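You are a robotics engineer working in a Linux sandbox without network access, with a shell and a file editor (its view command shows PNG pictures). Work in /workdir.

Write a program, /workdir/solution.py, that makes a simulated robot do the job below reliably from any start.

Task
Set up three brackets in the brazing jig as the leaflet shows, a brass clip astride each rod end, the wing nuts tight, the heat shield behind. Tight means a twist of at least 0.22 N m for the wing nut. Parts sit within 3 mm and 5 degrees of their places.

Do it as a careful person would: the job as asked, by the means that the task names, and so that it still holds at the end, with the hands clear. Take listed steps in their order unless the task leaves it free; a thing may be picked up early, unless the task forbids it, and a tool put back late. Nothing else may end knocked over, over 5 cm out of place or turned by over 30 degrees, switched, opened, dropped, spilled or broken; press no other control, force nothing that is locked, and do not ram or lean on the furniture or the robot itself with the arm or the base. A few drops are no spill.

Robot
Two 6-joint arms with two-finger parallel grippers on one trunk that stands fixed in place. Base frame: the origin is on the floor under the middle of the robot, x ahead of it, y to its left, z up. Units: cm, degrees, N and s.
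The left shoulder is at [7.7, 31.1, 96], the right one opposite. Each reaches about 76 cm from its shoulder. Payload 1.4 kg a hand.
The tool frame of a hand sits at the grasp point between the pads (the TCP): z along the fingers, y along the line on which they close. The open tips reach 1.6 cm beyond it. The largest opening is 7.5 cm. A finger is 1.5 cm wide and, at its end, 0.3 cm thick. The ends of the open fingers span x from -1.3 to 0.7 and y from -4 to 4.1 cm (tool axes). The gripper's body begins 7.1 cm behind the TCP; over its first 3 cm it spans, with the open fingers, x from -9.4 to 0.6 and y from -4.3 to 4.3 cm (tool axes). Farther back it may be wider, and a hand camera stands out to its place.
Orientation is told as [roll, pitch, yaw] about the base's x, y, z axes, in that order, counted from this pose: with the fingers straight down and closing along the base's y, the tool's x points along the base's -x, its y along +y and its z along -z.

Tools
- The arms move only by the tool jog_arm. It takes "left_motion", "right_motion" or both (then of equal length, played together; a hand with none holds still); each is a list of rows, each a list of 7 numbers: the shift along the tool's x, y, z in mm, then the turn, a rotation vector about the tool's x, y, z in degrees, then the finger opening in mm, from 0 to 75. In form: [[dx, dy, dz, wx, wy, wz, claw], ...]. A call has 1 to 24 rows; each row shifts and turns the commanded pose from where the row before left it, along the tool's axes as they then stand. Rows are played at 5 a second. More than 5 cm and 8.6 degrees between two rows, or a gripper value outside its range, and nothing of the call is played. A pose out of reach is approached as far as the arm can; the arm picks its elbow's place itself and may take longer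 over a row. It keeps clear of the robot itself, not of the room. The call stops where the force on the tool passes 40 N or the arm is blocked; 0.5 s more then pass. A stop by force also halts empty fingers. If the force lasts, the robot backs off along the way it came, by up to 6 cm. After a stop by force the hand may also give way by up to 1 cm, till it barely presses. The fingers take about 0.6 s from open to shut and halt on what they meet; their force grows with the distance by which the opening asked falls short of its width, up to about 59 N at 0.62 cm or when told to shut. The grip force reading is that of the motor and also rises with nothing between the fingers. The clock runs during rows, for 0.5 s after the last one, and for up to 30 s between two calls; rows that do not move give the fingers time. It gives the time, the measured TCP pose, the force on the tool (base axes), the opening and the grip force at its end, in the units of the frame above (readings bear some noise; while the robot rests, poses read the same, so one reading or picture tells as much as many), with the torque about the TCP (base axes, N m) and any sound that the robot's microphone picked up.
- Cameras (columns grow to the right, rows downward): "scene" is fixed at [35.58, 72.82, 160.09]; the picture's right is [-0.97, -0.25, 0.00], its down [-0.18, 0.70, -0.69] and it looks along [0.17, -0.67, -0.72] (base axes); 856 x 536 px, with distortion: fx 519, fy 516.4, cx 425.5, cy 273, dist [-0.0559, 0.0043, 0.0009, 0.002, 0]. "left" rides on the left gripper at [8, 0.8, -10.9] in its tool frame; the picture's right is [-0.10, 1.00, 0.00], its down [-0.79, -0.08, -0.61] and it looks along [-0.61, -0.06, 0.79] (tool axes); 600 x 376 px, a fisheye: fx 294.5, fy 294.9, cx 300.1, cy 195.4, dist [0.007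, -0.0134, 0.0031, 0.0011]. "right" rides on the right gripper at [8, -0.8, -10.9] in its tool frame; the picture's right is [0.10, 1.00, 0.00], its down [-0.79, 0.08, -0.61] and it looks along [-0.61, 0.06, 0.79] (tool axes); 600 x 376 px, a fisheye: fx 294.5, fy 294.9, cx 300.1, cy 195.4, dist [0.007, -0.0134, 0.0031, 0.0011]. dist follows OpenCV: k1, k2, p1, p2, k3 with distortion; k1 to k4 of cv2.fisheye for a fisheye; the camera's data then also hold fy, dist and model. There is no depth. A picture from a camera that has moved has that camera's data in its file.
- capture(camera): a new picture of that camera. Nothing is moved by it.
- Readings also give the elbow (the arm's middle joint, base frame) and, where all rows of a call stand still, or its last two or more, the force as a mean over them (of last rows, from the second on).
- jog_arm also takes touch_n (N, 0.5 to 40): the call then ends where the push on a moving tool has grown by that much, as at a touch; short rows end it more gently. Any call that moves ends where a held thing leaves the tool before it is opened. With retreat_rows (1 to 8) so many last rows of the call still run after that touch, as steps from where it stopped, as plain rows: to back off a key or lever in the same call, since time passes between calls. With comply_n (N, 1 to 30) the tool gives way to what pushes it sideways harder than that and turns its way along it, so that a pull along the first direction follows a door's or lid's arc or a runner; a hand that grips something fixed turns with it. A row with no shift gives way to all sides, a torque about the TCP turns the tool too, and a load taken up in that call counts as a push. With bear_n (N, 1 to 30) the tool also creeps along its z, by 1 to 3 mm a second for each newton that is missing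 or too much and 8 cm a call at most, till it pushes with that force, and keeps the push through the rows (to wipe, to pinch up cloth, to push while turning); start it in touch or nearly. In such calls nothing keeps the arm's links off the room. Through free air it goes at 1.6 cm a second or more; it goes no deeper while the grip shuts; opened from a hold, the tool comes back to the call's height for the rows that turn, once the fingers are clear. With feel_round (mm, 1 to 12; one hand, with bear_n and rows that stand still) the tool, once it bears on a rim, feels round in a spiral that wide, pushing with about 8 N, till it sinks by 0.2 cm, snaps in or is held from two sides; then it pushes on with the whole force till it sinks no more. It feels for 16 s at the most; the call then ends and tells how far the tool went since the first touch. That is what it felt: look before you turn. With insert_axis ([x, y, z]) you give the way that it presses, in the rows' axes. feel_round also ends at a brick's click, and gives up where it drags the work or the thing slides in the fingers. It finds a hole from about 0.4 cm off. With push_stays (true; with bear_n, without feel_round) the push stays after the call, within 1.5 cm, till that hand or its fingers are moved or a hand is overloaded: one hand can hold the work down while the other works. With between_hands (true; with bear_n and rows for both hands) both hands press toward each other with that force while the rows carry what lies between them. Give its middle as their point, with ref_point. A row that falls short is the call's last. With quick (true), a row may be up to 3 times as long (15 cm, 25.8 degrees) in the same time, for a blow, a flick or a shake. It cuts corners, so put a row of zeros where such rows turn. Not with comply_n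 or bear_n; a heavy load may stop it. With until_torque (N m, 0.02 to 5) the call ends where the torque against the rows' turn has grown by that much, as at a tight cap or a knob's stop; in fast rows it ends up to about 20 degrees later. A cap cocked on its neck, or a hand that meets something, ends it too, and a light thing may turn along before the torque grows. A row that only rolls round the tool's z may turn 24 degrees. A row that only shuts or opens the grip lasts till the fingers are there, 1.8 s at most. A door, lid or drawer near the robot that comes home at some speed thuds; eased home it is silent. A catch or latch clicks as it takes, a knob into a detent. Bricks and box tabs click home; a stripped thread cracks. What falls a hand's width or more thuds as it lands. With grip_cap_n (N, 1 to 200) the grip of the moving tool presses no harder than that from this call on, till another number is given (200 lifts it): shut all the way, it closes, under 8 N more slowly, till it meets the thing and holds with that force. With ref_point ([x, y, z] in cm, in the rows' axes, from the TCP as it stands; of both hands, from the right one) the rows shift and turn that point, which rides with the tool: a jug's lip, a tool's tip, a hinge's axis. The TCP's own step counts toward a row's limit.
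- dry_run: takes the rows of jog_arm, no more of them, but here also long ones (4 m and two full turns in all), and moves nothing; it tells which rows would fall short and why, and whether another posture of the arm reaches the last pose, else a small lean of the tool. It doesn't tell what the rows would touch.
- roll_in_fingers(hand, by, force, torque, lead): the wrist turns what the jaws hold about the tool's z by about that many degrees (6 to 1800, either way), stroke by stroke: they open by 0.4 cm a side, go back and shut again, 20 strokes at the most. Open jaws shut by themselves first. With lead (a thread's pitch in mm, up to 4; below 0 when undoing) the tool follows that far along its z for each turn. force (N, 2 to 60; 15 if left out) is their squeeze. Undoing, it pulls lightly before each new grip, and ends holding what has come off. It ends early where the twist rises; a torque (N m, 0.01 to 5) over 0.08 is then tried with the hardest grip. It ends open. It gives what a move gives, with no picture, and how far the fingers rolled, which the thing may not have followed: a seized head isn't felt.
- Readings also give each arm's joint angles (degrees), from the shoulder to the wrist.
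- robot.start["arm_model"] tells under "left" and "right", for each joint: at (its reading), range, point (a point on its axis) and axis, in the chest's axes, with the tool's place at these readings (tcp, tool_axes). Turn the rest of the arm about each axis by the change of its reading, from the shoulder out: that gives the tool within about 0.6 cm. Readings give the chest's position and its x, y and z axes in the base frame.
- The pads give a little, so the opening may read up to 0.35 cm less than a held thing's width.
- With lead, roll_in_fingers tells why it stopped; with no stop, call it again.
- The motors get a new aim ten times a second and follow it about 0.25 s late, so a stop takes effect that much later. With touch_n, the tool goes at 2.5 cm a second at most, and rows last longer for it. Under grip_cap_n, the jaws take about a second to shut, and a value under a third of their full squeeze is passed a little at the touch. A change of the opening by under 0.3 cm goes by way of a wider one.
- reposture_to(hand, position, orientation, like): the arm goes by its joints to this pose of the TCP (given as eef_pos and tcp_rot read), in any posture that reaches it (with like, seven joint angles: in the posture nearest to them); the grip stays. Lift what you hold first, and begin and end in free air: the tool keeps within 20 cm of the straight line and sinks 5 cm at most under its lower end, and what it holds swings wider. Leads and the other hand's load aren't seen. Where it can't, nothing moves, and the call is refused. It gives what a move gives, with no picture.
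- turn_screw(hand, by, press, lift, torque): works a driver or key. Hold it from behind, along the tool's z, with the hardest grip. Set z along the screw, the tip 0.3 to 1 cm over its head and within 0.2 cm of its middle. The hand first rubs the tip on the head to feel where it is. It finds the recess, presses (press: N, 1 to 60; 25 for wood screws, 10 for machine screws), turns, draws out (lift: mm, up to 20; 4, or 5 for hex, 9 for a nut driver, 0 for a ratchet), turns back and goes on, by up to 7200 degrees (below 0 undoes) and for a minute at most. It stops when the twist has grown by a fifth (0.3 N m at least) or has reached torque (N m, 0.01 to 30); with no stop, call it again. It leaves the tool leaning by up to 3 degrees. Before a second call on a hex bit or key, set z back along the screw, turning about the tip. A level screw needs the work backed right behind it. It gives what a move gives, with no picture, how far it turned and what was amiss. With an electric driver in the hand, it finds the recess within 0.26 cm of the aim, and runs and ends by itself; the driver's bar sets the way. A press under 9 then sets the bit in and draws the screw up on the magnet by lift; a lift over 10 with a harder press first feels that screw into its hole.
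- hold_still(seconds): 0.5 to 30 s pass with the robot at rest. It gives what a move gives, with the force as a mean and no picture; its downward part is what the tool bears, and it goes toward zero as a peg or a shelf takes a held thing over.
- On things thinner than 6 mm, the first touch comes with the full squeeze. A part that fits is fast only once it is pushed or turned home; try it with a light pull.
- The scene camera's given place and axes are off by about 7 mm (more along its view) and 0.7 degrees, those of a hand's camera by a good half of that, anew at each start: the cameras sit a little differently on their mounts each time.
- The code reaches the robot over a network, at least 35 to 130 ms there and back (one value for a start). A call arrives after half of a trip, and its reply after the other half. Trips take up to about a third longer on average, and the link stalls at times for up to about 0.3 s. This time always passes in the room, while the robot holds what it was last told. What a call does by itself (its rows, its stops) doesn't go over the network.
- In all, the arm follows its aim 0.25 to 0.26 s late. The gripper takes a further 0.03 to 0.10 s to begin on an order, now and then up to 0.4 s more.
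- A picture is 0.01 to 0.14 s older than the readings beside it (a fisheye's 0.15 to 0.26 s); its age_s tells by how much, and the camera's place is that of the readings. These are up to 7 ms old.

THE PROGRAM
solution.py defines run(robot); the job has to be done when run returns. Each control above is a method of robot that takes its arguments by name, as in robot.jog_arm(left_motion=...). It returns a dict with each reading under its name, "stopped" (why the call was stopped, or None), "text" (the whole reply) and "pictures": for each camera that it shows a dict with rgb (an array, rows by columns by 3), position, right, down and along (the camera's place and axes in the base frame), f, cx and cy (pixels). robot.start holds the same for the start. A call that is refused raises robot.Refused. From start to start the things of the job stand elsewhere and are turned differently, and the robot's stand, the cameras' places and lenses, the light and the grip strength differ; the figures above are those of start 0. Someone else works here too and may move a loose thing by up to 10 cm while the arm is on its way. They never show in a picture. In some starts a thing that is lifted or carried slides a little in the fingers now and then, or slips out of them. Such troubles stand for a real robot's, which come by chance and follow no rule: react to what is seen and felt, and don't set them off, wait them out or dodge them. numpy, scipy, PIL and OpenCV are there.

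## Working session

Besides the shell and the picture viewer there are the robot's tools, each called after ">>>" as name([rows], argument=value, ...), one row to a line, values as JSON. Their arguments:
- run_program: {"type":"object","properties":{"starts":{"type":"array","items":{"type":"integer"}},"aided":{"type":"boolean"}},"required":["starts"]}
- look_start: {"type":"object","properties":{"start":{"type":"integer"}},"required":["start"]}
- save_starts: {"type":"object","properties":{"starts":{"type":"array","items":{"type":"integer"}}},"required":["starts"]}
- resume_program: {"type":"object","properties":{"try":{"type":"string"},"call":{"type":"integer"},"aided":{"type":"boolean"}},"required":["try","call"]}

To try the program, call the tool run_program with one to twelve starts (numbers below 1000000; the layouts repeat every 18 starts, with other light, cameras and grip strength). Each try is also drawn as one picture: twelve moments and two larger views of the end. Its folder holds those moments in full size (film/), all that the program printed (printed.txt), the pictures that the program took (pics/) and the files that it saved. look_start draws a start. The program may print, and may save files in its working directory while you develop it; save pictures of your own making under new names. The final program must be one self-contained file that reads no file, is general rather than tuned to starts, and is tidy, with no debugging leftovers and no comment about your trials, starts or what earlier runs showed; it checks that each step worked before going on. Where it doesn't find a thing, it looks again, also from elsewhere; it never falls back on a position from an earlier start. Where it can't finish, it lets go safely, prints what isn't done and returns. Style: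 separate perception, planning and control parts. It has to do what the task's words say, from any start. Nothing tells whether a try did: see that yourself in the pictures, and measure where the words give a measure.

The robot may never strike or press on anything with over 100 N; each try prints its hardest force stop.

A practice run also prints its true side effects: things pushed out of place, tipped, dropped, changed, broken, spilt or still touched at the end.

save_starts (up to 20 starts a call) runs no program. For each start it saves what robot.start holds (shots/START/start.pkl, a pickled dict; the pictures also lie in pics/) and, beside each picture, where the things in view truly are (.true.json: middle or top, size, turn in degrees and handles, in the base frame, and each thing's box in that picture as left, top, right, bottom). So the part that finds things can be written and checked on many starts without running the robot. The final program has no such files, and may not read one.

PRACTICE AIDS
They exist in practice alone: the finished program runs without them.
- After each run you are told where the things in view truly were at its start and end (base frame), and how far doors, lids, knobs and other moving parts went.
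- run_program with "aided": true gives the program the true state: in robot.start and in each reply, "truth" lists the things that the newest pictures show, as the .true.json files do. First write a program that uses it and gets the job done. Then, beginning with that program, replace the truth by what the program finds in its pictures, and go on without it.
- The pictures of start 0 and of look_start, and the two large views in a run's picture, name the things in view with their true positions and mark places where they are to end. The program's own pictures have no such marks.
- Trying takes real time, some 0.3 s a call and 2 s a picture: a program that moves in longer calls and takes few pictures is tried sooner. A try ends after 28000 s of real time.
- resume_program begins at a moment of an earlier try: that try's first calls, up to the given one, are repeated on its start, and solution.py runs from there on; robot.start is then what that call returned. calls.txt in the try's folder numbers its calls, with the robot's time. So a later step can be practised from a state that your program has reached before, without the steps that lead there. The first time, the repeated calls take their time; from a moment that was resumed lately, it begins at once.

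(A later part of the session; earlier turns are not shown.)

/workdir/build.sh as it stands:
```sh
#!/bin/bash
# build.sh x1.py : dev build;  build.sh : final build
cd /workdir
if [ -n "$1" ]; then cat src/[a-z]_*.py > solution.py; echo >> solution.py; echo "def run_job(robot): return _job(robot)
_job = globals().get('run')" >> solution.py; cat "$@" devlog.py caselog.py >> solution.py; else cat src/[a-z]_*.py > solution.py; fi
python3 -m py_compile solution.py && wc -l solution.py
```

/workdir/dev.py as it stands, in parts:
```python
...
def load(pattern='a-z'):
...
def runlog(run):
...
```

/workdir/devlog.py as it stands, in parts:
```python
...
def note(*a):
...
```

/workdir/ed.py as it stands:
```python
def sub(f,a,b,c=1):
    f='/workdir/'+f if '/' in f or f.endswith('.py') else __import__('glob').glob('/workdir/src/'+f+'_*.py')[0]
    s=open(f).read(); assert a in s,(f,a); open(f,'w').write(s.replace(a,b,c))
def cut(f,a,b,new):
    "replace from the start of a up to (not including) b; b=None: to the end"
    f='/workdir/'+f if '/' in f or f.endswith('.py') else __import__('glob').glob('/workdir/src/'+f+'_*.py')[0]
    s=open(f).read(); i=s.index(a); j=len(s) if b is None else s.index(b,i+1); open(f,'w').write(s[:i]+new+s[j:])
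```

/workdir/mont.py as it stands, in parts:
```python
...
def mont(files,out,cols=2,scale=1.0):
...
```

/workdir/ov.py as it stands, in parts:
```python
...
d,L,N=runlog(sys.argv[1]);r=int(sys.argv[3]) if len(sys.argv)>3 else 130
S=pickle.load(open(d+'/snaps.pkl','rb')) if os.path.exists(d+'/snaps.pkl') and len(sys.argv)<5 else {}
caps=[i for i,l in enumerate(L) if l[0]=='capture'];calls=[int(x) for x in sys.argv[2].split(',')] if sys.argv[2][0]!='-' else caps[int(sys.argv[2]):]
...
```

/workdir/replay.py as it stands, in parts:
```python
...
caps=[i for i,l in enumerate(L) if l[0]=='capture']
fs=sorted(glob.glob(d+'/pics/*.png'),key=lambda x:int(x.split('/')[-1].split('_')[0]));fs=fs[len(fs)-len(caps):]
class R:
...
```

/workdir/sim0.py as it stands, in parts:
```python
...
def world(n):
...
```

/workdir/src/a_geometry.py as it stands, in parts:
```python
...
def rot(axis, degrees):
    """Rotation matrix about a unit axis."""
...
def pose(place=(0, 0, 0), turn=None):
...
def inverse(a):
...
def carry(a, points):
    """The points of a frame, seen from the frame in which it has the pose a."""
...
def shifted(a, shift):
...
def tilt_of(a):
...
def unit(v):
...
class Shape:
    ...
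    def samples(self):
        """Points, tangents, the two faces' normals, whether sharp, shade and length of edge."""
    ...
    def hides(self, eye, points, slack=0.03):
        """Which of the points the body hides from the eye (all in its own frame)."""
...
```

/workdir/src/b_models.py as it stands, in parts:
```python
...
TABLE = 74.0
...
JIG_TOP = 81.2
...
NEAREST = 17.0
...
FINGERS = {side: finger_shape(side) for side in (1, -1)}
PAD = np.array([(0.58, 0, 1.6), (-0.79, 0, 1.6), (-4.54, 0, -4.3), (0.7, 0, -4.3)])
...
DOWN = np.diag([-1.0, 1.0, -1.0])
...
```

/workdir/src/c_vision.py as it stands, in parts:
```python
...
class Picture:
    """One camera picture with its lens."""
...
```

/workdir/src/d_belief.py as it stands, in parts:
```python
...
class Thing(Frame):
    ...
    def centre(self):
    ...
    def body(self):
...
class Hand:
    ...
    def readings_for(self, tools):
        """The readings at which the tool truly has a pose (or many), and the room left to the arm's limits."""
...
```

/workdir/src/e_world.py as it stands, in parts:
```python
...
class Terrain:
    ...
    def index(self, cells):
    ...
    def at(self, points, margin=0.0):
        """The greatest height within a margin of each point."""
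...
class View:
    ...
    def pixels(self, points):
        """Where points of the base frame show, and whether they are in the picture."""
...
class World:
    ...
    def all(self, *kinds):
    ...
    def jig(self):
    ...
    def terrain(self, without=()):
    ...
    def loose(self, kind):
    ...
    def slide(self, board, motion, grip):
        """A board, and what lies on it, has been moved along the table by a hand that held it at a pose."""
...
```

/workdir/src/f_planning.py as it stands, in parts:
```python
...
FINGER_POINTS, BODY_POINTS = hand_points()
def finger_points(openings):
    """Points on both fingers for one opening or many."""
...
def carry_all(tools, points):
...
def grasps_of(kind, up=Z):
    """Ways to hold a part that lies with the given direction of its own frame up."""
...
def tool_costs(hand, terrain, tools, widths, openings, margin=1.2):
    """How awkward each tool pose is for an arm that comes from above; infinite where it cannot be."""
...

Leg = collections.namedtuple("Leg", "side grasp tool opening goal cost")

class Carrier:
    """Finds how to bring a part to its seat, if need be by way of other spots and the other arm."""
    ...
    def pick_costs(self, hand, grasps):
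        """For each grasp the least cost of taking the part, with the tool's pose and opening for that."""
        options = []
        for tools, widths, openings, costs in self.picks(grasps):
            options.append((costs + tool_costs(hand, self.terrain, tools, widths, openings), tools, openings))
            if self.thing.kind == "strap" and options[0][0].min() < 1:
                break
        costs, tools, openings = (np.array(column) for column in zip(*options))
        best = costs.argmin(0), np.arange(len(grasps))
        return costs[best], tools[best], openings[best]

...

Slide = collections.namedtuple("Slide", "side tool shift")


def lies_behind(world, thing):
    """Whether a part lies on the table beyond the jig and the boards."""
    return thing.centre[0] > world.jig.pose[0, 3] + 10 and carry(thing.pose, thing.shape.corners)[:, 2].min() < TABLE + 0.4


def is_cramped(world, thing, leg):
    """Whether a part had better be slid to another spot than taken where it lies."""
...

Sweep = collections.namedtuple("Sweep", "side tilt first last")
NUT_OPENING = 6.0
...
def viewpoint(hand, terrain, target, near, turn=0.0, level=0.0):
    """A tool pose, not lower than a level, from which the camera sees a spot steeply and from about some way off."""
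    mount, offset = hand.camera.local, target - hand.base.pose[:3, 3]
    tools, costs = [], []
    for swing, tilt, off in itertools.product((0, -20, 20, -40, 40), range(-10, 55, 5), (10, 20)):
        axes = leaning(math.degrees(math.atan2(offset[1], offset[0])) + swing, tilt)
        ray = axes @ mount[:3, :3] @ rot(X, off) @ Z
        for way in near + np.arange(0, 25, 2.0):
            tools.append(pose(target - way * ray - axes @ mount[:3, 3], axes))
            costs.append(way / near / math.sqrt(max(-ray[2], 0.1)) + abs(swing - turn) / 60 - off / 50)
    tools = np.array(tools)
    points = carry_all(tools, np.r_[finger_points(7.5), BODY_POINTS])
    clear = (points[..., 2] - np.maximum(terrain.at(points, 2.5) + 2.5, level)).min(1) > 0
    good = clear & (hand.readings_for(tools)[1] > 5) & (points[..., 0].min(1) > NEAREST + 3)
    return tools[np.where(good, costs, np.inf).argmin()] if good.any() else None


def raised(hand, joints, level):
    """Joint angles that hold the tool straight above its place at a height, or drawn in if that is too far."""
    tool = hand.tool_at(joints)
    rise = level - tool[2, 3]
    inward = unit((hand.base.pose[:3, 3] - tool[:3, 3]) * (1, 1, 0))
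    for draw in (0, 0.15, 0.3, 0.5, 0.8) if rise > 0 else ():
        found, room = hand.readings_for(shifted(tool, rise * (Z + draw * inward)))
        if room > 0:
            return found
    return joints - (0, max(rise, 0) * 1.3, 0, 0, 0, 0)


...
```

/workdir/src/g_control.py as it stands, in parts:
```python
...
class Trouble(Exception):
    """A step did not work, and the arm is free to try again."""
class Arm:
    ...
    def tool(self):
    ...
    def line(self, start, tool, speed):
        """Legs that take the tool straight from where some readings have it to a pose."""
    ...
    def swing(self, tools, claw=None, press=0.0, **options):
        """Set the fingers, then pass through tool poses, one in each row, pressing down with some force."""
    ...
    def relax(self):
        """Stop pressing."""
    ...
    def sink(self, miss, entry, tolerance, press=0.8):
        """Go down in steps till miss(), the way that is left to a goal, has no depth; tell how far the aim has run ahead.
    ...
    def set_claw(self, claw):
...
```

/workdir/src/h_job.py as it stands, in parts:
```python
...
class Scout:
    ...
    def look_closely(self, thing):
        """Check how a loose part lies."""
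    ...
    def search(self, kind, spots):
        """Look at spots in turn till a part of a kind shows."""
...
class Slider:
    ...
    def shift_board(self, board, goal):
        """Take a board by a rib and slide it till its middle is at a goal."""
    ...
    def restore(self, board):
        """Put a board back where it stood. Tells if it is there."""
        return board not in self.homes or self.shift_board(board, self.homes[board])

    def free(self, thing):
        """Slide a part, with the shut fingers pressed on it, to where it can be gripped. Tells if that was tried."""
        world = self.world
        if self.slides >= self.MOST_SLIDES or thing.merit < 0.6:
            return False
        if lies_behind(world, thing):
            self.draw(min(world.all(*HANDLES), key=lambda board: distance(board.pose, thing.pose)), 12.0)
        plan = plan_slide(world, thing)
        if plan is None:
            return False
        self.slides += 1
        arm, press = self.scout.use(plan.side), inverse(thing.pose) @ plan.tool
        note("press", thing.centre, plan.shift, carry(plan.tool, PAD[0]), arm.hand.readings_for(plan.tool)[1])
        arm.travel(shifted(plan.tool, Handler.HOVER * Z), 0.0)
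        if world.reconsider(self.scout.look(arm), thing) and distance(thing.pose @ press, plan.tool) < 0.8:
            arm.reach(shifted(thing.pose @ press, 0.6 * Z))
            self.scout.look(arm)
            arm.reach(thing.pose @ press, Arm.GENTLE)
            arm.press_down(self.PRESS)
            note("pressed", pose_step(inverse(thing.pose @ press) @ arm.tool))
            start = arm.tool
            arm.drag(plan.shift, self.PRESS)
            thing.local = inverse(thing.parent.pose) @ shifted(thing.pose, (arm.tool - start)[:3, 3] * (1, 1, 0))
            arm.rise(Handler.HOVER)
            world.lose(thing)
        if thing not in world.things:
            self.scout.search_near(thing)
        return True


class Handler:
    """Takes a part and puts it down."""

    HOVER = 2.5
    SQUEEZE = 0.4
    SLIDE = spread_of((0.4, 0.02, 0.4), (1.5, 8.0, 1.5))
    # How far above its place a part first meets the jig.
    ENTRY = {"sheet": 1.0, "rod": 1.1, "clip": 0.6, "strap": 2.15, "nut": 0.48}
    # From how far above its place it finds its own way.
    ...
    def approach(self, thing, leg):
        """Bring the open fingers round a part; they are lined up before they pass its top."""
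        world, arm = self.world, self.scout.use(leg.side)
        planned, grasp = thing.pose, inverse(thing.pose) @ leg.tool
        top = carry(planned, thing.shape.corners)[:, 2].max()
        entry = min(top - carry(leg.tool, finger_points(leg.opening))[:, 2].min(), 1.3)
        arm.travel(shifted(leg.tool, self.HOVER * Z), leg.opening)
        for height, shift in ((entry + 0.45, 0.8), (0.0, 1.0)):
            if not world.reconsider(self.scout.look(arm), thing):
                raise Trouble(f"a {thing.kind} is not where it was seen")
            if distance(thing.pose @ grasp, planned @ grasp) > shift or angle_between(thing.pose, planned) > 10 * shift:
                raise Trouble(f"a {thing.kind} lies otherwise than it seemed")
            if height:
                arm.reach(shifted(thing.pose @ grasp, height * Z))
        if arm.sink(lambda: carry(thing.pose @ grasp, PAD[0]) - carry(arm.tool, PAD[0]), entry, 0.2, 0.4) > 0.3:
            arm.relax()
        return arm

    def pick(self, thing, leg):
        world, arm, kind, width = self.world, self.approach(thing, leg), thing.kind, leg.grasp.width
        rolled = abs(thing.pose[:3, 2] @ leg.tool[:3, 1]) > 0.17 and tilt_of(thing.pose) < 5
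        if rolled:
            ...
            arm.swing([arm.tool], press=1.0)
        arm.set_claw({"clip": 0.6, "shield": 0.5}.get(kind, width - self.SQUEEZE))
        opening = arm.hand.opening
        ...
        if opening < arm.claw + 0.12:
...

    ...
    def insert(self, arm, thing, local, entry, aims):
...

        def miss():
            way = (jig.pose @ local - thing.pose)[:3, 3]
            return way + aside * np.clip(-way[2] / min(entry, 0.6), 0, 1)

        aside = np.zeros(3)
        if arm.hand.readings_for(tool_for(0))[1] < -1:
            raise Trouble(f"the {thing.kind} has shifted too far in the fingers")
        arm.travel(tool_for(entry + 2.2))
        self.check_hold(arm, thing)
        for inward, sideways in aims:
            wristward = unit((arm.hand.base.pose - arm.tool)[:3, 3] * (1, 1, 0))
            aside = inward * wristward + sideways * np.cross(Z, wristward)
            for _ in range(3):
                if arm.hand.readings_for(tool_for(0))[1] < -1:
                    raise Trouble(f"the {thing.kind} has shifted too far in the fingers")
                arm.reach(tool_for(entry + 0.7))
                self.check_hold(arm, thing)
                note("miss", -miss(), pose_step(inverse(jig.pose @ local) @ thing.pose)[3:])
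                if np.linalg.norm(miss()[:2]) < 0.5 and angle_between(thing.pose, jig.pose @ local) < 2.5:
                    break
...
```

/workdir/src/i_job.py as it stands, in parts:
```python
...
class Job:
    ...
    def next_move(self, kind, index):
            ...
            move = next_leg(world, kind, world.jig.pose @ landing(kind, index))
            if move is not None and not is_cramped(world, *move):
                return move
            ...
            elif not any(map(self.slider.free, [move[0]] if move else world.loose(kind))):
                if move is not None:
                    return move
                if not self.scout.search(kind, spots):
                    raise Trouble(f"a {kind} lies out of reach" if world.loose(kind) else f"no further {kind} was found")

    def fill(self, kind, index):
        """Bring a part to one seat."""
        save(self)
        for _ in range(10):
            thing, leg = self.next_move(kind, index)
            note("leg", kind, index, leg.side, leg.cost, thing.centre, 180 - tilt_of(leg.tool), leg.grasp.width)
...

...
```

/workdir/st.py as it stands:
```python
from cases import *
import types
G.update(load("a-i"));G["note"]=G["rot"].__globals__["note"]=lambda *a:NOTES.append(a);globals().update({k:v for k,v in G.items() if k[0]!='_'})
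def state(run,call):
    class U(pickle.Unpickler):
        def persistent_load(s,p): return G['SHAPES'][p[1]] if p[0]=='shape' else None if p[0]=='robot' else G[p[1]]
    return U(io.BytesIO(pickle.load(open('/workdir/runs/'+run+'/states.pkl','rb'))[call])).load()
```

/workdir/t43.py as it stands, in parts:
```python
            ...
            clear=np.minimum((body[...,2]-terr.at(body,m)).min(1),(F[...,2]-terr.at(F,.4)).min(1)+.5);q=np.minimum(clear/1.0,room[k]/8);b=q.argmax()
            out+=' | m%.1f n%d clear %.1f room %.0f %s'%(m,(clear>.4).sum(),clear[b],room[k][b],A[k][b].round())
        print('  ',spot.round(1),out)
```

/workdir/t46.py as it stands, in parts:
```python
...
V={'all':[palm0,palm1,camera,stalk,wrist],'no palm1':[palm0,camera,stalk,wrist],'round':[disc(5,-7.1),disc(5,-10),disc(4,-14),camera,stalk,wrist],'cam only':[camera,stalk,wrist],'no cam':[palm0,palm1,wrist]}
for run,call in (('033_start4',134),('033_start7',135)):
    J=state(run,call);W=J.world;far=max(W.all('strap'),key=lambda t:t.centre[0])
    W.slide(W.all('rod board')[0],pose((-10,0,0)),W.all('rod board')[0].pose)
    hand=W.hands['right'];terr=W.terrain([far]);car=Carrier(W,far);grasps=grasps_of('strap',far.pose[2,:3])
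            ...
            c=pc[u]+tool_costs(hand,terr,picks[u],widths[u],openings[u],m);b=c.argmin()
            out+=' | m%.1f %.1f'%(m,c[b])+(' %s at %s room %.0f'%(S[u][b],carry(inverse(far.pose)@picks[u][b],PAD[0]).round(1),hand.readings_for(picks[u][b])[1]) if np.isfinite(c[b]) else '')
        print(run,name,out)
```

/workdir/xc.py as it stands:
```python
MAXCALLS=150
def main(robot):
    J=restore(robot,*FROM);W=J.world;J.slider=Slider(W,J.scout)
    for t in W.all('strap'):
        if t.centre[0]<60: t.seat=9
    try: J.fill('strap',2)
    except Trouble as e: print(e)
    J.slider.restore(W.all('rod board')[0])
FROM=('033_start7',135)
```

```bash
cd /workdir; cat > t47.py <<'E'
from st import *
g=rot.__globals__
def sl(kind): return list(itertools.product([0,10,20,30,40,-10,-20,-30,-40],[0,8,15,19,22,25,29,-8,-15,-19,-22,-25,-29]))
g['slants']=sl
for run,call in (('033_start4',134),('033_start7',135)):
  for away in (0,-10):
    J=state(run,call);W=J.world;far=max(W.all('strap'),key=lambda t:t.centre[0])
    W.slide(W.all('rod board')[0],pose((away,0,0)),W.all('rod board')[0].pose)
    hand=W.hands['right'];terr=W.terrain([far]);car=Carrier(W,far);grasps=grasps_of('strap',far.pose[2,:3])
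    picks,widths,openings,sc=(np.concatenate(col) for col in zip(*car.picks(grasps)));pc=sc+np.resize([x.cost for x in grasps],len(picks));S=np.repeat(sl('strap'),len(grasps),0)
    u=np.isfinite(pc)
    for m in (.8,.5,.3):
        c=pc[u]+tool_costs(hand,terr,picks[u],widths[u],openings[u],m)
        for b in np.argsort(c)[:3]:
          if np.isfinite(c[b]):
            T=picks[u][b];body=carry(T,BODY_POINTS);cl=body[:,2]-terr.at(body,m)
            print(run,away,'m%.1f %.1f'%(m,c[b]),'%s w%.1f at %s tilt %.0f room %.0f'%(S[u][b],widths[u][b],carry(inverse(far.pose)@T,PAD[0]).round(1),180-tilt_of(T),hand.readings_for(T)[1]),'clear %.1f'%cl.min(),BODY_POINTS[cl.argmin()].round(1),body[cl.argmin()].round(1),hand.readings_for(T)[0].round())
E
time python3 t47.py
```

```text
033_start4 0 m0.8 13.9 [10 29] w2.0 at [-0.   2.7  1.1] tilt 30 room 3 clear 1.1 [  8.8  -1.9 -10.2] [ 62.1 -21.4  84.4] [-5. 79. 34. 39.  6. 78.]
033_start4 0 m0.8 14.2 [10 29] w2.0 at [-0.   2.7  1.1] tilt 30 room 3 clear 1.1 [  8.8  -1.9 -10.2] [ 62.1 -21.4  84.4] [-5. 78. 34. 39.  6. 78.]
033_start4 0 m0.5 13.6 [10 29] w2.0 at [-0.   2.7  1.1] tilt 30 room 3 clear 1.5 [  8.8   0.  -10.2] [ 63.7 -21.2  85.4] [-5. 79. 34. 39.  6. 78.]
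033_start4 0 m0.5 14.0 [10 29] w2.0 at [-0.   2.7  1.1] tilt 30 room 3 clear 1.5 [  8.8   0.  -10.2] [ 63.7 -21.2  85.4] [-5. 78. 34. 39.  6. 78.]
033_start4 0 m0.3 10.8 [10 29] w2.0 at [-0.   2.8  1.1] tilt 30 room 6 clear 0.9 [ 0.9 -2.3 -6.8] [ 64.2 -28.5  81.3] [-3. 75. 40. 35.  0. 79.]
033_start4 0 m0.3 11.3 [10 29] w2.0 at [-0.   2.8  1.1] tilt 30 room 6 clear 0.9 [ 0.9 -2.3 -6.8] [ 64.2 -28.5  81.3] [-3. 75. 40. 35.  0. 79.]
033_start4 0 m0.3 13.6 [10 29] w2.0 at [-0.   2.7  1.1] tilt 30 room 3 clear 1.5 [  8.8   0.  -10.2] [ 63.7 -21.2  85.4] [-5. 79. 34. 39.  6. 78.]
033_start4 -10 m0.8 11.9 [10 29] w2.0 at [-0.   2.7  1.1] tilt 30 room 3 clear 1.1 [  8.8  -1.9 -10.2] [ 62.1 -21.4  84.4] [-5. 79. 34. 39.  6. 78.]
033_start4 -10 m0.8 12.2 [10 29] w2.0 at [-0.   2.7  1.1] tilt 30 room 3 clear 1.1 [  8.8  -1.9 -10.2] [ 62.1 -21.4  84.4] [-5. 78. 34. 39.  6. 78.]
033_start4 -10 m0.5 11.6 [10 29] w2.0 at [-0.   2.7  1.1] tilt 30 room 3 clear 1.5 [  8.8   0.  -10.2] [ 63.7 -21.2  85.4] [-5. 79. 34. 39.  6. 78.]
033_start4 -10 m0.5 12.0 [10 29] w2.0 at [-0.   2.7  1.1] tilt 30 room 3 clear 1.5 [  8.8   0.  -10.2] [ 63.7 -21.2  85.4] [-5. 78. 34. 39.  6. 78.]
033_start4 -10 m0.3 10.8 [10 29] w2.0 at [-0.   2.8  1.1] tilt 30 room 6 clear 0.9 [ 0.9 -2.3 -6.8] [ 64.2 -28.5  81.3] [-3. 75. 40. 35.  0. 79.]
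033_start4 -10 m0.3 11.3 [10 29] w2.0 at [-0.   2.8  1.1] tilt 30 room 6 clear 0.9 [ 0.9 -2.3 -6.8] [ 64.2 -28.5  81.3] [-3. 75. 40. 35.  0. 79.]
033_start4 -10 m0.3 11.6 [10 29] w2.0 at [-0.   2.7  1.1] tilt 30 room 3 clear 1.5 [  8.8   0.  -10.2] [ 63.7 -21.2  85.4] [-5. 79. 34. 39.  6. 78.]
033_start7 0 m0.5 13.0 [20 29] w2.0 at [ 0.  -0.7  1.3] tilt 52 room 3 clear 0.7 [  9.5  -1.9 -11. ] [ 56.8 -27.6  76.6] [-1. 82. 34. 21. 30. 13.]
033_start7 0 m0.5 13.1 [20 29] w2.0 at [ 0.  -0.7  1.3] tilt 52 room 3 clear 0.7 [  9.5  -1.9 -11. ] [ 56.8 -27.6  76.6] [-1. 82. 34. 21. 30. 13.]
033_start7 0 m0.3 13.0 [20 29] w2.0 at [ 0.  -0.7  1.3] tilt 52 room 3 clear 0.7 [  9.5  -1.9 -11. ] [ 56.8 -27.6  76.6] [-1. 82. 34. 21. 30. 13.]
033_start7 0 m0.3 13.1 [20 25] w2.0 at [ 0.  -0.7  1.1] tilt 50 room 4 clear 0.8 [  9.5  -1.9 -11. ] [ 56.8 -27.5  76.7] [-0. 80. 36. 20. 27. 11.]
033_start7 0 m0.3 13.1 [20 29] w2.0 at [ 0.  -0.7  1.3] tilt 52 room 3 clear 0.7 [  9.5  -1.9 -11. ] [ 56.8 -27.6  76.6] [-1. 82. 34. 21. 30. 13.]
033_start7 -10 m0.5 12.8 [20 29] w2.0 at [ 0.  -0.7  1.3] tilt 52 room 3 clear 0.8 [ 10.1  -1.9 -11.9] [ 55.8 -27.9  76.7] [-1. 82. 34. 21. 30. 13.]
033_start7 -10 m0.5 13.0 [20 29] w2.0 at [ 0.  -0.7  1.3] tilt 52 room 3 clear 0.8 [ 10.1  -1.9 -11.9] [ 55.8 -27.9  76.7] [-1. 82. 34. 21. 30. 13.]
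033_start7 -10 m0.3 12.1 [20 29] w2.0 at [ 0.  -2.   1.3] tilt 56 room 6 clear 0.4 [ 0.9  2.3 -6.8] [ 66.  -23.6  80.9] [-1. 80. 40. 10. 29. 16.]
033_start7 -10 m0.3 12.3 [20 29] w2.0 at [ 0.  -2.   1.3] tilt 56 room 6 clear 0.4 [ 0.9  2.3 -6.8] [ 66.  -23.6  80.9] [-1. 80. 40. 10. 29. 16.]
033_start7 -10 m0.3 12.8 [20 29] w2.0 at [ 0.  -0.7  1.3] tilt 52 room 3 clear 0.8 [ 10.1  -1.9 -11.9] [ 55.8 -27.9  76.7] [-1. 82. 34. 21. 30. 13.]
real	0m6.274s
user	0m6.869s
sys	0m0.300s
```

```bash
cd /workdir; cp -r src bak/src_1900_slide; cat > e.py <<'E'
from ed import *
cut('f','Slide = collections.namedtuple','Sweep = collections','')
sub('f','''Leg = collections.namedtuple''','''def lies_behind(world, thing):
    """Whether a part lies on the table beyond the jig and the boards, where the hand has little room."""
    return thing.centre[0] > world.jig.pose[0, 3] + 10 and carry(thing.pose, thing.shape.corners)[:, 2].min() < TABLE + 0.4


Leg = collections.namedtuple''')
sub('f','''        options = []
        for tools, widths''','''        options, margin = [], 0.5 if lies_behind(self.world, self.thing) else 1.2
        for tools, widths''')
sub('f','tool_costs(hand, self.terrain, tools, widths, openings), tools, openings))','tool_costs(hand, self.terrain, tools, widths, openings, margin), tools, openings))')
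cut('h','    def free(self, thing):','class Handler:','')
sub('h','''        return board not in self.homes or self.shift_board(board, self.homes[board])

''','''        return board not in self.homes or self.shift_board(board, self.homes[board])


''')
cut('i','''            if move is not None and not is_cramped''','    def fill(','''            if move is not None:
                return move
            doubted = [thing for thing in world.loose(kind) if thing not in checked]
            if doubted:
                checked.append(doubted[0])
                self.scout.look_closely(doubted[0])
            elif not self.scout.search(kind, spots):
                raise Trouble(f"a {kind} lies out of reach" if world.loose(kind) else f"no further {kind} was found")

''')
E
python3 e.py; sed -i 's/^MAXCALLS=.*/MAXCALLS=60/' xc.py; ./build.sh xc.py
```

```text
2717 solution.py
```

>>> resume_program(try="033_start7", call=135, aided=true)

```text
start 7: the program ran to its end; ended at 323 s after 60 calls; force stops 0; side effects: jig strap is still touched; picture: runs/035_start7/film.png
truly, at the start (base frame, cm): sheet offcut middle [46.0, 35.4, 75.9], turned -87.0 degrees; bent rod middle [61.5, -29.2, 76.2], turned -87.0 degrees; clamp strap middle [70.5, -21.2, 74.7], turned 172.0 degrees; brass clip middle [46.7, 26.1, 75.3], turned -89.0 degrees; brass clip middle [46.8, 21.3, 75.3], turned -96.0 degrees; sheet offcut middle [53.9, 35.6, 75.9], turned -92.0 degrees; bent rod middle [61.9, -37.4, 76.2], turned -90.0 degrees; clamp strap middle [43.9, -55.5, 74.7], turned -134.0 degrees; brass clip middle [54.2, 26.3, 75.3], turned -82.0 degrees; brass clip middle [54.3, 21.5, 75.3], turned -89.0 degrees; sheet offcut middle [61.9, 35.8, 75.9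], turned -88.0 degrees; bent rod middle [62.2, -45.6, 76.2], turned -86.0 degrees; clamp strap middle [51.5, -43.2, 75.6], turned -127.0 degrees; brass clip middle [61.7, 26.5, 75.3], turned -75.0 degrees; brass clip middle [61.8, 21.7, 75.3], turned -82.0 degrees; heat shield middle [70.6, 30.9, 78.7], turned -89.0 degrees
truly, at the end (base frame, cm): sheet offcut middle [46.0, 35.4, 75.9], turned -87.0 degrees; bent rod middle [55.5, 5.9, 82.5], turned -90.0 degrees; clamp strap middle [70.5, -20.5, 74.7], turned 178.0 degrees; brass clip middle [46.7, 26.1, 75.3], turned -89.0 degrees; brass clip middle [46.8, 21.3, 75.3], turned -96.0 degrees; sheet offcut middle [53.9, 35.6, 75.9], turned -92.0 degrees; bent rod middle [55.5, -5.6, 82.5], turned -90.0 degrees; clamp strap middle [55.7, -17.1, 83.2], turned -89.0 degrees; brass clip middle [54.2, 26.3, 75.3], turned -82.0 degrees; brass clip middle [54.3, 21.5, 75.3], turned -89.0 degrees; sheet offcut middle [61.9, 35.8, 75.9], turned -88.0 degrees; bent rod middle [55.5, -17.1, 82.5], turned -90.0 degrees; clamp strap middle [51.5, -43.2, 75.6], turned -127.0 degrees; brass clip middle [61.7, 26.5, 75.3], turned -75.0 degrees; brass clip middle [61.8, 21.7, 75.3], turned -82.0 degrees; heat shield middle [70.6, 30.9, 78.7], turned -89.0 degrees
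real 136 cpu 19 calls 61
```

```bash
cd /workdir; python3 notes.py 035_start7 '^(leg|trouble|grip|sink|held|STOP|resync|other|wider)' 0 40; python3 - <<'E'
import pickle,numpy as np
np.set_printoptions(precision=2,suppress=True,linewidth=200)
L,N=pickle.load(open('runs/035_start7/log.pkl','rb'))
for j in list(range(1,22)):
    n,k,r=L[j]
    if n!='capture': print(j,n,len(k.get('right_motion',[])),np.array(r['right_eef_pos']),np.array(r['right_joint angles']),r['right_gripper_width'],r.get('stopped'))
E
python3 ov.py 035_start7 4,7,18,21 160
```

```text
0 leg strap 2 right 19.48 [70.36 -21.40 74.68] 51.89 2.00 | 7 sink [-.03 .03 .77] -.05 | 8 sink [.24 .01 .55] .42 | 11 grip strap 2.00 1.63 1.00 [-1.29 -.62 -.10 -34.87 3.75 7.00] | 13 trouble the fingers missed a strap | 19 leg strap 2 right 6.33 [43.60 -55.82 74.70] 26.55 6.38 | 26 sink [.02 -.10 .88] .12 | 27 sink [-.04 -.08 .13] .07 | 28 sink [.04 -.04 .02] .12 | 29 grip strap 6.38 6.36 32.70 [-.08 -.01 .04 .60 -.62 .37] | 32 held strap .88 [.39 -.01 1.90 -175.38 .09 40.10] | 36 held strap .85 [.39 -.02 1.89 -175.09 .17 41.07] | 39 held strap .85 [.40 -.02 1.89 -174.93 .21 41.60] | 40 sink [.05 .08 2.59] .19 | 
1 jog_arm 14 [ 70.71 -22.07  78.94] [-1.2 80.   0.  31.3 25.3 59.8 13.1] 4.0 None
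2 hold_still 0 [ 70.79 -22.1   78.97] [-1.2 80.   0.  31.3 25.  59.8 13.1] 4.0 None
4 jog_arm 4 [ 70.83 -22.17  78.19] [-1.3 80.8  0.  31.5 23.9 59.8 13.1] 4.0 None
5 hold_still 0 [ 70.86 -22.18  78.2 ] [-1.3 80.8  0.  31.5 23.8 59.8 13.1] 4.0 None
7 jog_arm 4 [ 70.82 -22.31  77.13] [-1.4 81.9  0.  31.6 22.6 59.6 13.2] 4.0 None
8 jog_arm 3 [ 71.06 -22.3   76.88] [-1.5 82.5  0.  31.6 21.2 59.4 13.5] 4.0 None
9 jog_arm 1 [ 71.2  -22.19  76.91] [-1.3 82.6  0.  31.3 21.  59.4 13.6] 4.0 None
10 jog_arm 1 [ 71.19 -22.17  76.71] [-1.4 83.7  0.  29.4 22.2 59.4 13.6] 4.0 None
11 jog_arm 2 [ 71.39 -21.98  76.84] [-1.3 83.2  0.  30.9 20.  59.  14. ] 1.63 None
12 jog_arm 2 [ 71.34 -22.09  76.67] [-1.2 83.3  0.  30.7 20.5 59.7 13.9] 3.92 None
13 jog_arm 5 [ 71.31 -22.12  78.94] [-1.3 81.5  0.  28.9 24.7 59.7 14.1] 3.92 None
14 jog_arm 14 [ 61.77 -22.77  88.16] [ 7.3 54.   0.  50.1 47.2 89.7  0.3] 7.51 None
15 hold_still 0 [ 61.76 -22.79  88.17] [ 7.3 54.   0.  50.1 47.3 89.7  0.3] 7.51 None
17 jog_arm 16 [ 40.03 -52.02  89.57] [-32.7  50.5   0.   52.9  83.   90.7   0.3] 7.51 None
18 hold_still 0 [ 40.02 -52.01  89.57] [-32.7  50.5   0.   52.9  83.   90.7   0.3] 7.51 None
20 jog_arm 12 [ 43.3  -54.96  78.33] [-33.   38.5   0.  100.8  16.5  95.   11.1] 7.51 None
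21 hold_still 0 [ 43.33 -54.98  78.31] [-33.   38.5   0.  100.9  16.2  95.   11.1] 7.51 None
```

View /workdir/v/a.png

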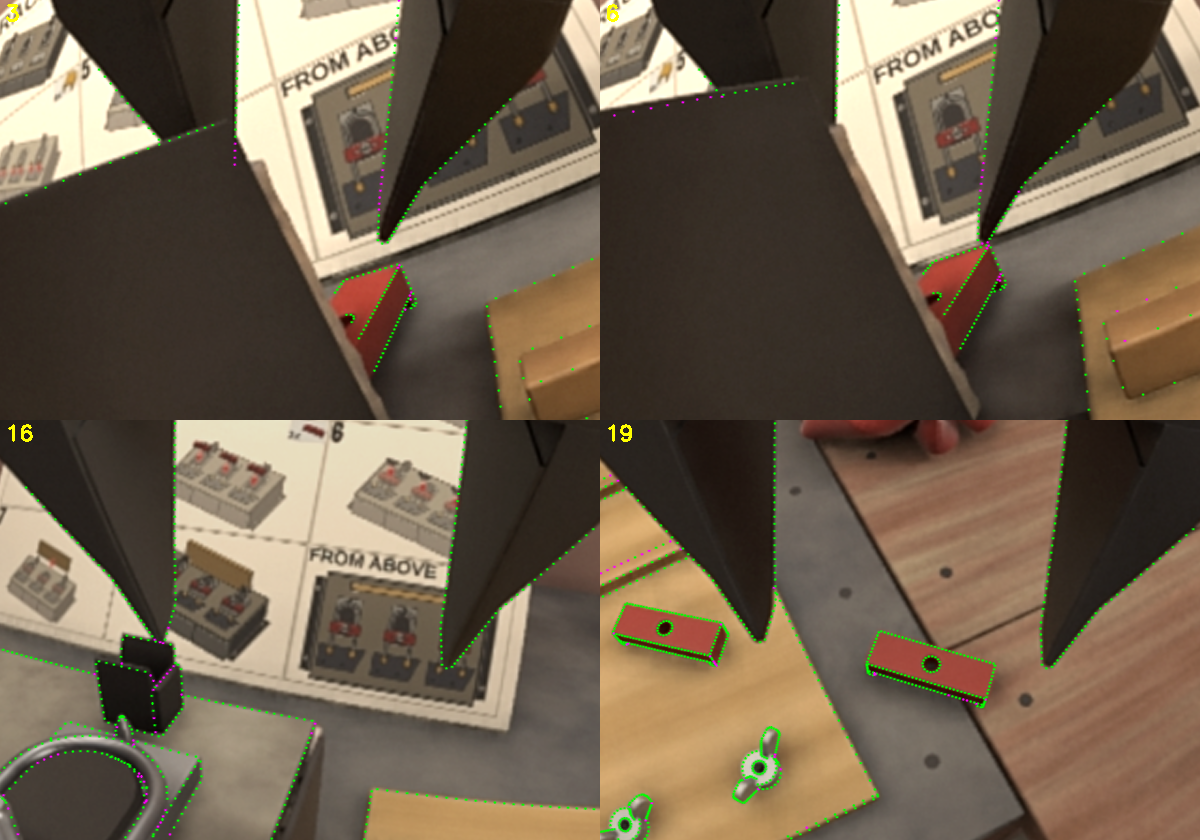

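```bash
cd /workdir; cat > t48.py <<'E'
from st import *
rng=np.random.default_rng(0)
tip=FINGERS[1].pieces[0][3];c4=tip[tip[:,2]>1.5];k4=tip[tip[:,2]<1]
near=np.array([k4[np.argmin(np.abs(k4[:,0]-(.67 if c[0]>0 else -2.7))+np.abs(k4[:,1]-c[1])*.3+ (c[0]<0)*0)] for c in c4])
E_=[(a,b) for a,b in itertools.combinations(c4,2)]+[(a,a+(b-a)*.5) for a,b in zip(c4,near)]
D=np.concatenate([np.linspace(a,b,30) for a,b in E_])
for run,call in (('033_start4',134),('033_start7',135)):
    J=state(run,call);W=J.world;far=max(W.all('strap'),key=lambda t:t.centre[0])
    W.slide(W.all('rod board')[0],pose((-11,0,0)),W.all('rod board')[0].pose)
    hand=W.hands['right'];terr=W.terrain([far])
    n=200000;A=np.c_[rng.uniform(-10,75,n),rng.uniform(30,72,n),rng.uniform(-160,160,n)]
    R=Rotation.from_euler('ZY',np.c_[A[:,0],-A[:,1]],degrees=True).as_matrix()@DOWN@Rotation.from_euler('z',A[:,2:],degrees=True).as_matrix()
    sg=np.where(R[:,2,1]<0,1,-1);S=np.c_[np.ones(n),sg,np.ones(n)]
    tips=((c4+3.75*Y)*S[:,None])@R.transpose(0,2,1);low=tips[np.arange(n),tips[...,2].argmin(1)]
    T=np.tile(np.eye(4),(n,1,1));T[:,:3,:3]=R;T[:,:3,3]=np.r_[far.centre[:2],75.38-.3]-low
    room=hand.readings_for(T)[1];k=np.flatnonzero(room>3);body=carry_all(T[k],BODY_POINTS);clear=(body[...,2]-terr.at(body,.8)).min(1);k,clear=k[clear>.2],clear[clear>.2]
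    F=carry_all(T[k],finger_points(7.5));good=(F[...,2]-terr.at(F,.5)).min(1)>.3;k,clear=k[good],clear[good]
    P=((D+3.75*Y)*S[k][:,None])@R[k].transpose(0,2,1)-low[k][:,None]
    depth=np.where(np.hypot(P[...,0],P[...,1])>.46,P[...,2],9).min(1)
    end=hand.readings_for(pose((-2,-10,0))@T[k])[1]
    print(run,len(k))
    for lo in (.05,.1,.15,.2,.25,.3):
        m=np.flatnonzero(depth>lo)
        if len(m):
            q=np.minimum(np.minimum(clear[m],room[k][m]/8),end[m]/5);b=m[q.argmax()]
            print(' depth>%.2f n=%d best: %s depth %.2f clear %.1f room %.0f end %.0f'%(lo,len(m),A[k][b].round(),depth[b],clear[b],room[k][b],end[b]),hand.readings_for(T[k][b])[0].round())
E
time python3 t48.py
```

```text
033_start4 30
 depth>0.05 n=7 best: [40. 61. 81.] depth 0.06 clear 0.3 room 7 end 2 [-8. 80. 41.  8. 41. 50.]
 depth>0.10 n=1 best: [54. 68. 53.] depth 0.23 clear 0.4 room 4 end -6 [-9. 83. 35. 13. 56. 14.]
 depth>0.15 n=1 best: [54. 68. 53.] depth 0.23 clear 0.4 room 4 end -6 [-9. 83. 35. 13. 56. 14.]
 depth>0.20 n=1 best: [54. 68. 53.] depth 0.23 clear 0.4 room 4 end -6 [-9. 83. 35. 13. 56. 14.]
033_start7 168
 depth>0.05 n=89 best: [54. 69. 57.] depth 0.23 clear 0.9 room 7 end 5 [-4. 81. 42.  4. 52. 28.]
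 depth>0.10 n=54 best: [54. 69. 57.] depth 0.23 clear 0.9 room 7 end 5 [-4. 81. 42.  4. 52. 28.]
 depth>0.15 n=47 best: [54. 69. 57.] depth 0.23 clear 0.9 room 7 end 5 [-4. 81. 42.  4. 52. 28.]
 depth>0.20 n=28 best: [54. 69. 57.] depth 0.23 clear 0.9 room 7 end 5 [-4. 81. 42.  4. 52. 28.]
 depth>0.25 n=2 best: [54. 65. 51.] depth 0.26 clear 1.1 room 6 end 4 [-3. 81. 39. 12. 50. 19.]
real	0m3.467s
user	0m2.897s
sys	0m0.883s
```

```bash
cd /workdir; cat > t49.py <<'E'
"top-down rectified views at table level"
from dev import *
globals().update(load('a-e'))
ims=[]
for run,calls in (('034_start7',(37,19,128)),('033_start4',(131,134)),('033_start7',(135,))):
  d,L,N=runlog(run);S=pickle.load(open(d+'/snaps.pkl','rb'));caps=[i for i,l in enumerate(L) if l[0]=='capture']
  fs=sorted(glob.glob(d+'/pics/*.png'),key=lambda x:int(x.split('/')[-1].split('_')[0]));fs=fs[len(fs)-len(caps):]
  for c in calls:
    i=max(k for k in caps if k<=c);cam=L[i][1]['camera'];p=dict(L[i][2]['pictures'][cam]);im=cv2.imread(fs[caps.index(i)]);p['rgb']=im[...,::-1].copy();P=Picture(p);C=S[i][1]
    xs=np.arange(90,60,-.1);ys=np.arange(-5,-45,-.1);G=np.stack(np.meshgrid(xs,ys,indexing='ij')+(np.full((len(xs),len(ys)),74.),),-1)
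    px=P.pixels(carry(inverse(C),G)).astype(np.float32);o=cv2.remap(im,px[...,0],px[...,1],cv2.INTER_LINEAR)
    for x in range(65,90,5): cv2.putText(o,str(x),(0,int((90-x)*10)+4),0,.4,(0,255,255));cv2.line(o,(20,(90-x)*10),(400,(90-x)*10),(0,160,160))
    for y in range(-10,-45,-10): cv2.putText(o,str(y),((-5-y)*10-10,295),0,.4,(0,255,255))
    ims.append(o)
mont(ims,'v/a.png',3)
E
python3 t49.py
```

```text
(no output)
```

View /workdir/v/a.png

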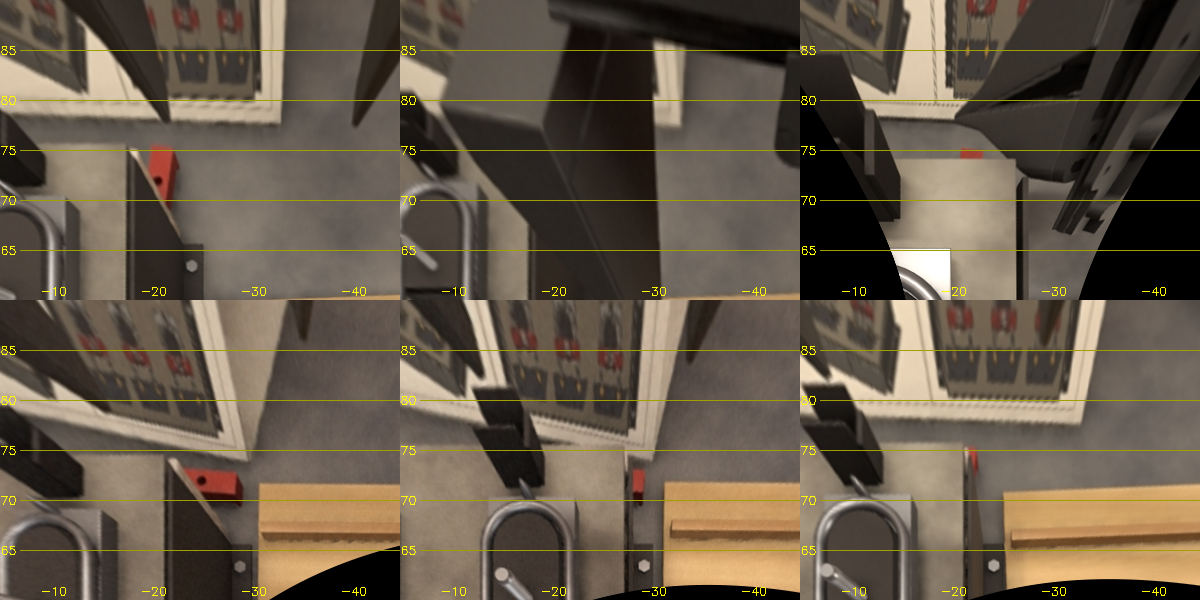

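```bash
cd /workdir; cat > e.py <<'E'
from ed import *
cut('h','''        if arm.sink(lambda: carry(thing.pose @ grasp''','''        arm.set_claw({"clip"''','''
        def miss():
            return carry(thing.pose @ grasp, PAD[0]) - carry(arm.tool, PAD[0])

        pressed = arm.sink(miss, entry, 0.2, 0.4)
        if miss()[2] < -0.25:
            pressed = arm.sink(miss, entry, 0.2, 0.4)
        if is_rolled(thing, leg.tool):
            # The lower finger stays on the table as it closes.
            arm.swing([shifted(thing.pose @ grasp, -0.15 * Z)] * 2, press=0.8)
            note("rolled", miss())
        elif pressed > 0.3:
            arm.relax()
        return arm

    def pick(self, thing, leg):
        world, arm, kind, width = self.world, self.approach(thing, leg), thing.kind, leg.grasp.width
        rolled = is_rolled(thing, leg.tool)
''')
sub('f','''def lies_behind(''','''def is_rolled(thing, tool):
    """Whether one finger is lower than the other beside a part that lies level."""
    return abs(tool[2, 1]) > 0.17 and min(abs(thing.pose[2, :3])) < 0.09 and max(abs(thing.pose[2, :3])) > 0.99


def lies_behind(''')
sub('f','''    return abs(tool[2, 1]) > 0.17 and min(abs(thing.pose[2, :3])) < 0.09 and max(abs(thing.pose[2, :3])) > 0.99''','''    return abs(tool[2, 1]) > 0.17 and np.abs(thing.pose[2, :3]).max() > 0.995 and thing.kind == "strap"''')
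cut('f','''    good = clear & (hand.readings_for(tools)[1] > 5)''','''def raised(''','''    good = clear & (hand.readings_for(tools)[1] > 5) & (points[..., 0].min(1) > NEAREST + 3)
    rays = (tools @ mount)[:, :3, 3] - target
    sight = target + unit(rays)[:, None] * np.arange(3.5, 14, 0.7)[:, None]
    hidden = (sight[..., 2] < terrain.at(sight, 0.8)).any(1) & (target[2] < JIG_TOP - 4)
    return tools[np.where(good, costs + 1.5 * hidden, np.inf).argmin()] if good.any() else None


''')
sub('f','''itertools.product((0, -20, 20, -40, 40), range(-10, 55, 5), (10, 20))''','''itertools.product((0, -20, 20, -40, 40), range(-10, 55, 5), (10, 20))''')
E
python3 e.py; cat > t50.py <<'E'
from st import *
for run,call in (('033_start4',134),('033_start7',135)):
    J=state(run,call);W=J.world;far=max(W.all('strap'),key=lambda t:t.centre[0]);h=W.hands['right']
    for near in (15,22):
      for turn in (0,25,-30):
        T=viewpoint(h,W.terrain(),far.centre,near,turn,84.);eye=(T@h.camera.local)[:3,3]
        hid=W.jig.shape.hides(carry(inverse(W.jig.pose),eye),carry(inverse(W.jig.pose)@far.pose,far.shape.samples[0])).mean()
        print(run,near,turn,eye.round(1),'hidden %.2f'%hid)
E
python3 t50.py;  sed -i 's/^MAXCALLS=.*/MAXCALLS=32/' xc.py; ./build.sh xc.py
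```

```text
033_start4 15 0 [ 53.5 -43.7  90.2] hidden 0.16
033_start4 15 25 [ 53.5 -43.7  90.2] hidden 0.16
033_start4 15 -30 [ 53.5 -43.7  90.2] hidden 0.16
033_start4 22 0 [ 54.1 -43.1  89.7] hidden 0.16
033_start4 22 25 [ 54.1 -43.1  89.7] hidden 0.16
033_start4 22 -30 [ 54.1 -43.1  89.7] hidden 0.16
033_start7 15 0 [ 54.7 -40.4  90.1] hidden 0.25
033_start7 15 25 [ 54.7 -40.4  90.1] hidden 0.25
033_start7 15 -30 [ 54.7 -40.4  90.1] hidden 0.25
033_start7 22 0 [ 55.3 -39.7  89.5] hidden 0.24
033_start7 22 25 [ 55.3 -39.7  89.5] hidden 0.24
033_start7 22 -30 [ 55.3 -39.7  89.5] hidden 0.24
2733 solution.py
```

>>> resume_program(try="033_start7", call=135, aided=true)

```text
start 7: the program ran to its end; ended at 296 s after 32 calls; force stops 0; side effects: jig strap is still touched; picture: runs/036_start7/film.png
truly, at the start (base frame, cm): sheet offcut middle [46.0, 35.4, 75.9], turned -87.0 degrees; bent rod middle [61.5, -29.2, 76.2], turned -87.0 degrees; clamp strap middle [70.5, -21.2, 74.7], turned 172.0 degrees; brass clip middle [46.7, 26.1, 75.3], turned -89.0 degrees; brass clip middle [46.8, 21.3, 75.3], turned -96.0 degrees; sheet offcut middle [53.9, 35.6, 75.9], turned -92.0 degrees; bent rod middle [61.9, -37.4, 76.2], turned -90.0 degrees; clamp strap middle [43.9, -55.5, 74.7], turned -134.0 degrees; brass clip middle [54.2, 26.3, 75.3], turned -82.0 degrees; brass clip middle [54.3, 21.5, 75.3], turned -89.0 degrees; sheet offcut middle [61.9, 35.8, 75.9], turned -88.0 degrees; bent rod middle [62.2, -45.6, 76.2], turned -86.0 degrees; clamp strap middle [51.5, -43.2, 75.6], turned -127.0 degrees; brass clip middle [61.7, 26.5, 75.3], turned -75.0 degrees; brass clip middle [61.8, 21.7, 75.3], turned -82.0 degrees; heat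 shield middle [70.6, 30.9, 78.7], turned -89.0 degrees
truly, at the end (base frame, cm): sheet offcut middle [46.0, 35.4, 75.9], turned -87.0 degrees; bent rod middle [55.5, 5.9, 82.5], turned -90.0 degrees; clamp strap middle [70.4, -20.4, 74.7], turned -180.0 degrees; brass clip middle [46.7, 26.1, 75.3], turned -89.0 degrees; brass clip middle [46.8, 21.3, 75.3], turned -96.0 degrees; sheet offcut middle [53.9, 35.6, 75.9], turned -92.0 degrees; bent rod middle [55.5, -5.6, 82.5], turned -90.0 degrees; clamp strap middle [44.0, -55.4, 77.1], turned -134.0 degrees; brass clip middle [54.2, 26.3, 75.3], turned -82.0 degrees; brass clip middle [54.3, 21.5, 75.3], turned -89.0 degrees; sheet offcut middle [61.9, 35.8, 75.9], turned -88.0 degrees; bent rod middle [55.5, -17.1, 82.5], turned -90.0 degrees; clamp strap middle [51.5, -43.2, 75.6], turned -127.0 degrees; brass clip middle [61.7, 26.5, 75.3], turned -75.0 degrees; brass clip middle [61.8, 21.7, 75.3], turned -82.0 degrees; heat shield middle [70.6, 30.9, 78.7], turned -89.0 degrees
real 101 cpu 20 calls 33
```

```bash
cd /workdir; python3 notes.py 036_start7 '^(leg|trouble|grip|sink|held|STOP|resync|other|wider|rolled)' 0 24; python3 - <<'E'
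import pickle,numpy as np
np.set_printoptions(precision=2,suppress=True,linewidth=200)
L,N=pickle.load(open('runs/036_start7/log.pkl','rb'))
for j in list(range(4,17)):
    n,k,r=L[j]
    if n!='capture': print(j,n,len(k.get('right_motion',[])),np.array(r['right_eef_pos']),np.array(r['right_joint angles']),r['right_gripper_width'],np.array(r['right_wrist_force']),np.array(r['right_moment']))
E
ls runs/036_start7/film
```

```text
0 leg strap 2 right 19.48 [70.36 -21.40 74.68] 51.89 2.00 | 7 sink [-.12 .11 1.65] .13 | 8 sink [-.04 .01 .76] .06 | 9 sink [.26 -.04 .50] .50 | 10 sink [.52 -.05 .34] .37 | 11 sink [.55 .02 .20] .53 | 12 rolled [-.56 .04 -.19] | 13 grip strap 2.00 1.63 1.30 [-1.27 -.61 .04 -34.96 3.65 6.95] | 15 trouble the fingers missed a strap | 18 wider strap .25 .86 [.69 .24 .02 -.13 -.23 7.11] | 21 leg strap 2 right 6.33 [43.96 -55.75 74.70] 26.69 6.38 | 
4 jog_arm 4 [ 70.73 -22.11  78.17] [-1.3 79.8  0.  33.7 22.4 59.6 13.5] 4.0 [4.6 0.3 0.2] [-0.04  0.09  0.05]
5 hold_still 0 [ 70.84 -22.14  78.22] [-1.3 79.8  0.  33.7 22.1 59.6 13.5] 4.0 [4.5 0.8 1.2] [0.  0.1 0. ]
7 jog_arm 2 [ 70.81 -22.3   78.06] [-1.4 80.1  0.  33.6 22.  59.6 13.5] 4.0 [-12.    2.2   2.4] [ 0.    0.1  -0.02]
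8 jog_arm 4 [ 70.86 -22.34  77.15] [-1.5 81.4  0.  32.9 21.4 59.6 13.5] 4.0 [-13.9   1.2   2.8] [-0.04  0.11  0.03]
9 jog_arm 3 [ 71.13 -22.36  76.86] [-1.5 82.2  0.  32.3 20.5 59.6 13.7] 4.0 [-6.3  0.6  3.1] [-0.03  0.13  0.  ]
10 jog_arm 3 [ 71.34 -22.32  76.66] [-1.5 82.   0.  33.7 18.2 59.5 14.1] 4.0 [3. 0. 2.] [-0.05  0.19 -0.01]
11 jog_arm 2 [ 71.37 -22.24  76.52] [-1.4 82.4  0.  33.2 18.2 59.5 14.2] 4.0 [4.8 0.  4.3] [-0.03  0.29  0.03]
12 jog_arm 2 [ 71.37 -22.23  76.5 ] [-1.4 84.7  0.  27.9 22.4 59.5 13.4] 4.0 [-6.3  1.1  3.6] [0.03 0.09 0.03]
13 jog_arm 2 [ 71.5  -21.94  76.73] [-1.3 84.6  0.  28.3 21.4 58.8 13.8] 1.63 [-4.6  0.8  3. ] [0.04 0.15 0.02]
14 jog_arm 2 [ 71.44 -22.13  76.54] [-1.2 84.5  0.  28.5 21.7 59.6 13.3] 3.92 [3.9 0.2 2.5] [0.03 0.22 0.04]
15 jog_arm 5 [ 71.41 -22.15  78.82] [-1.2 82.2  0.  27.7 25.  59.6 13.4] 3.92 [12.7 -1.1 -3.5] [-0.08 -0.06 -0.01]
16 jog_arm 16 [ 63.21 -29.52  86.33] [ -5.5  58.9   0.   47.   48.8  58.8 -44.7] 7.51 [-2.1  0.9 -2.6] [-0.11 -0.04 -0.06]
00_234s.png
01_234s.png
02_248s.png
03_248s.png
04_248s.png
05_266s.png
06_266s.png
07_285s.png
08_285s.png
09_285s.png
10_296s.png
11_296s.png
```

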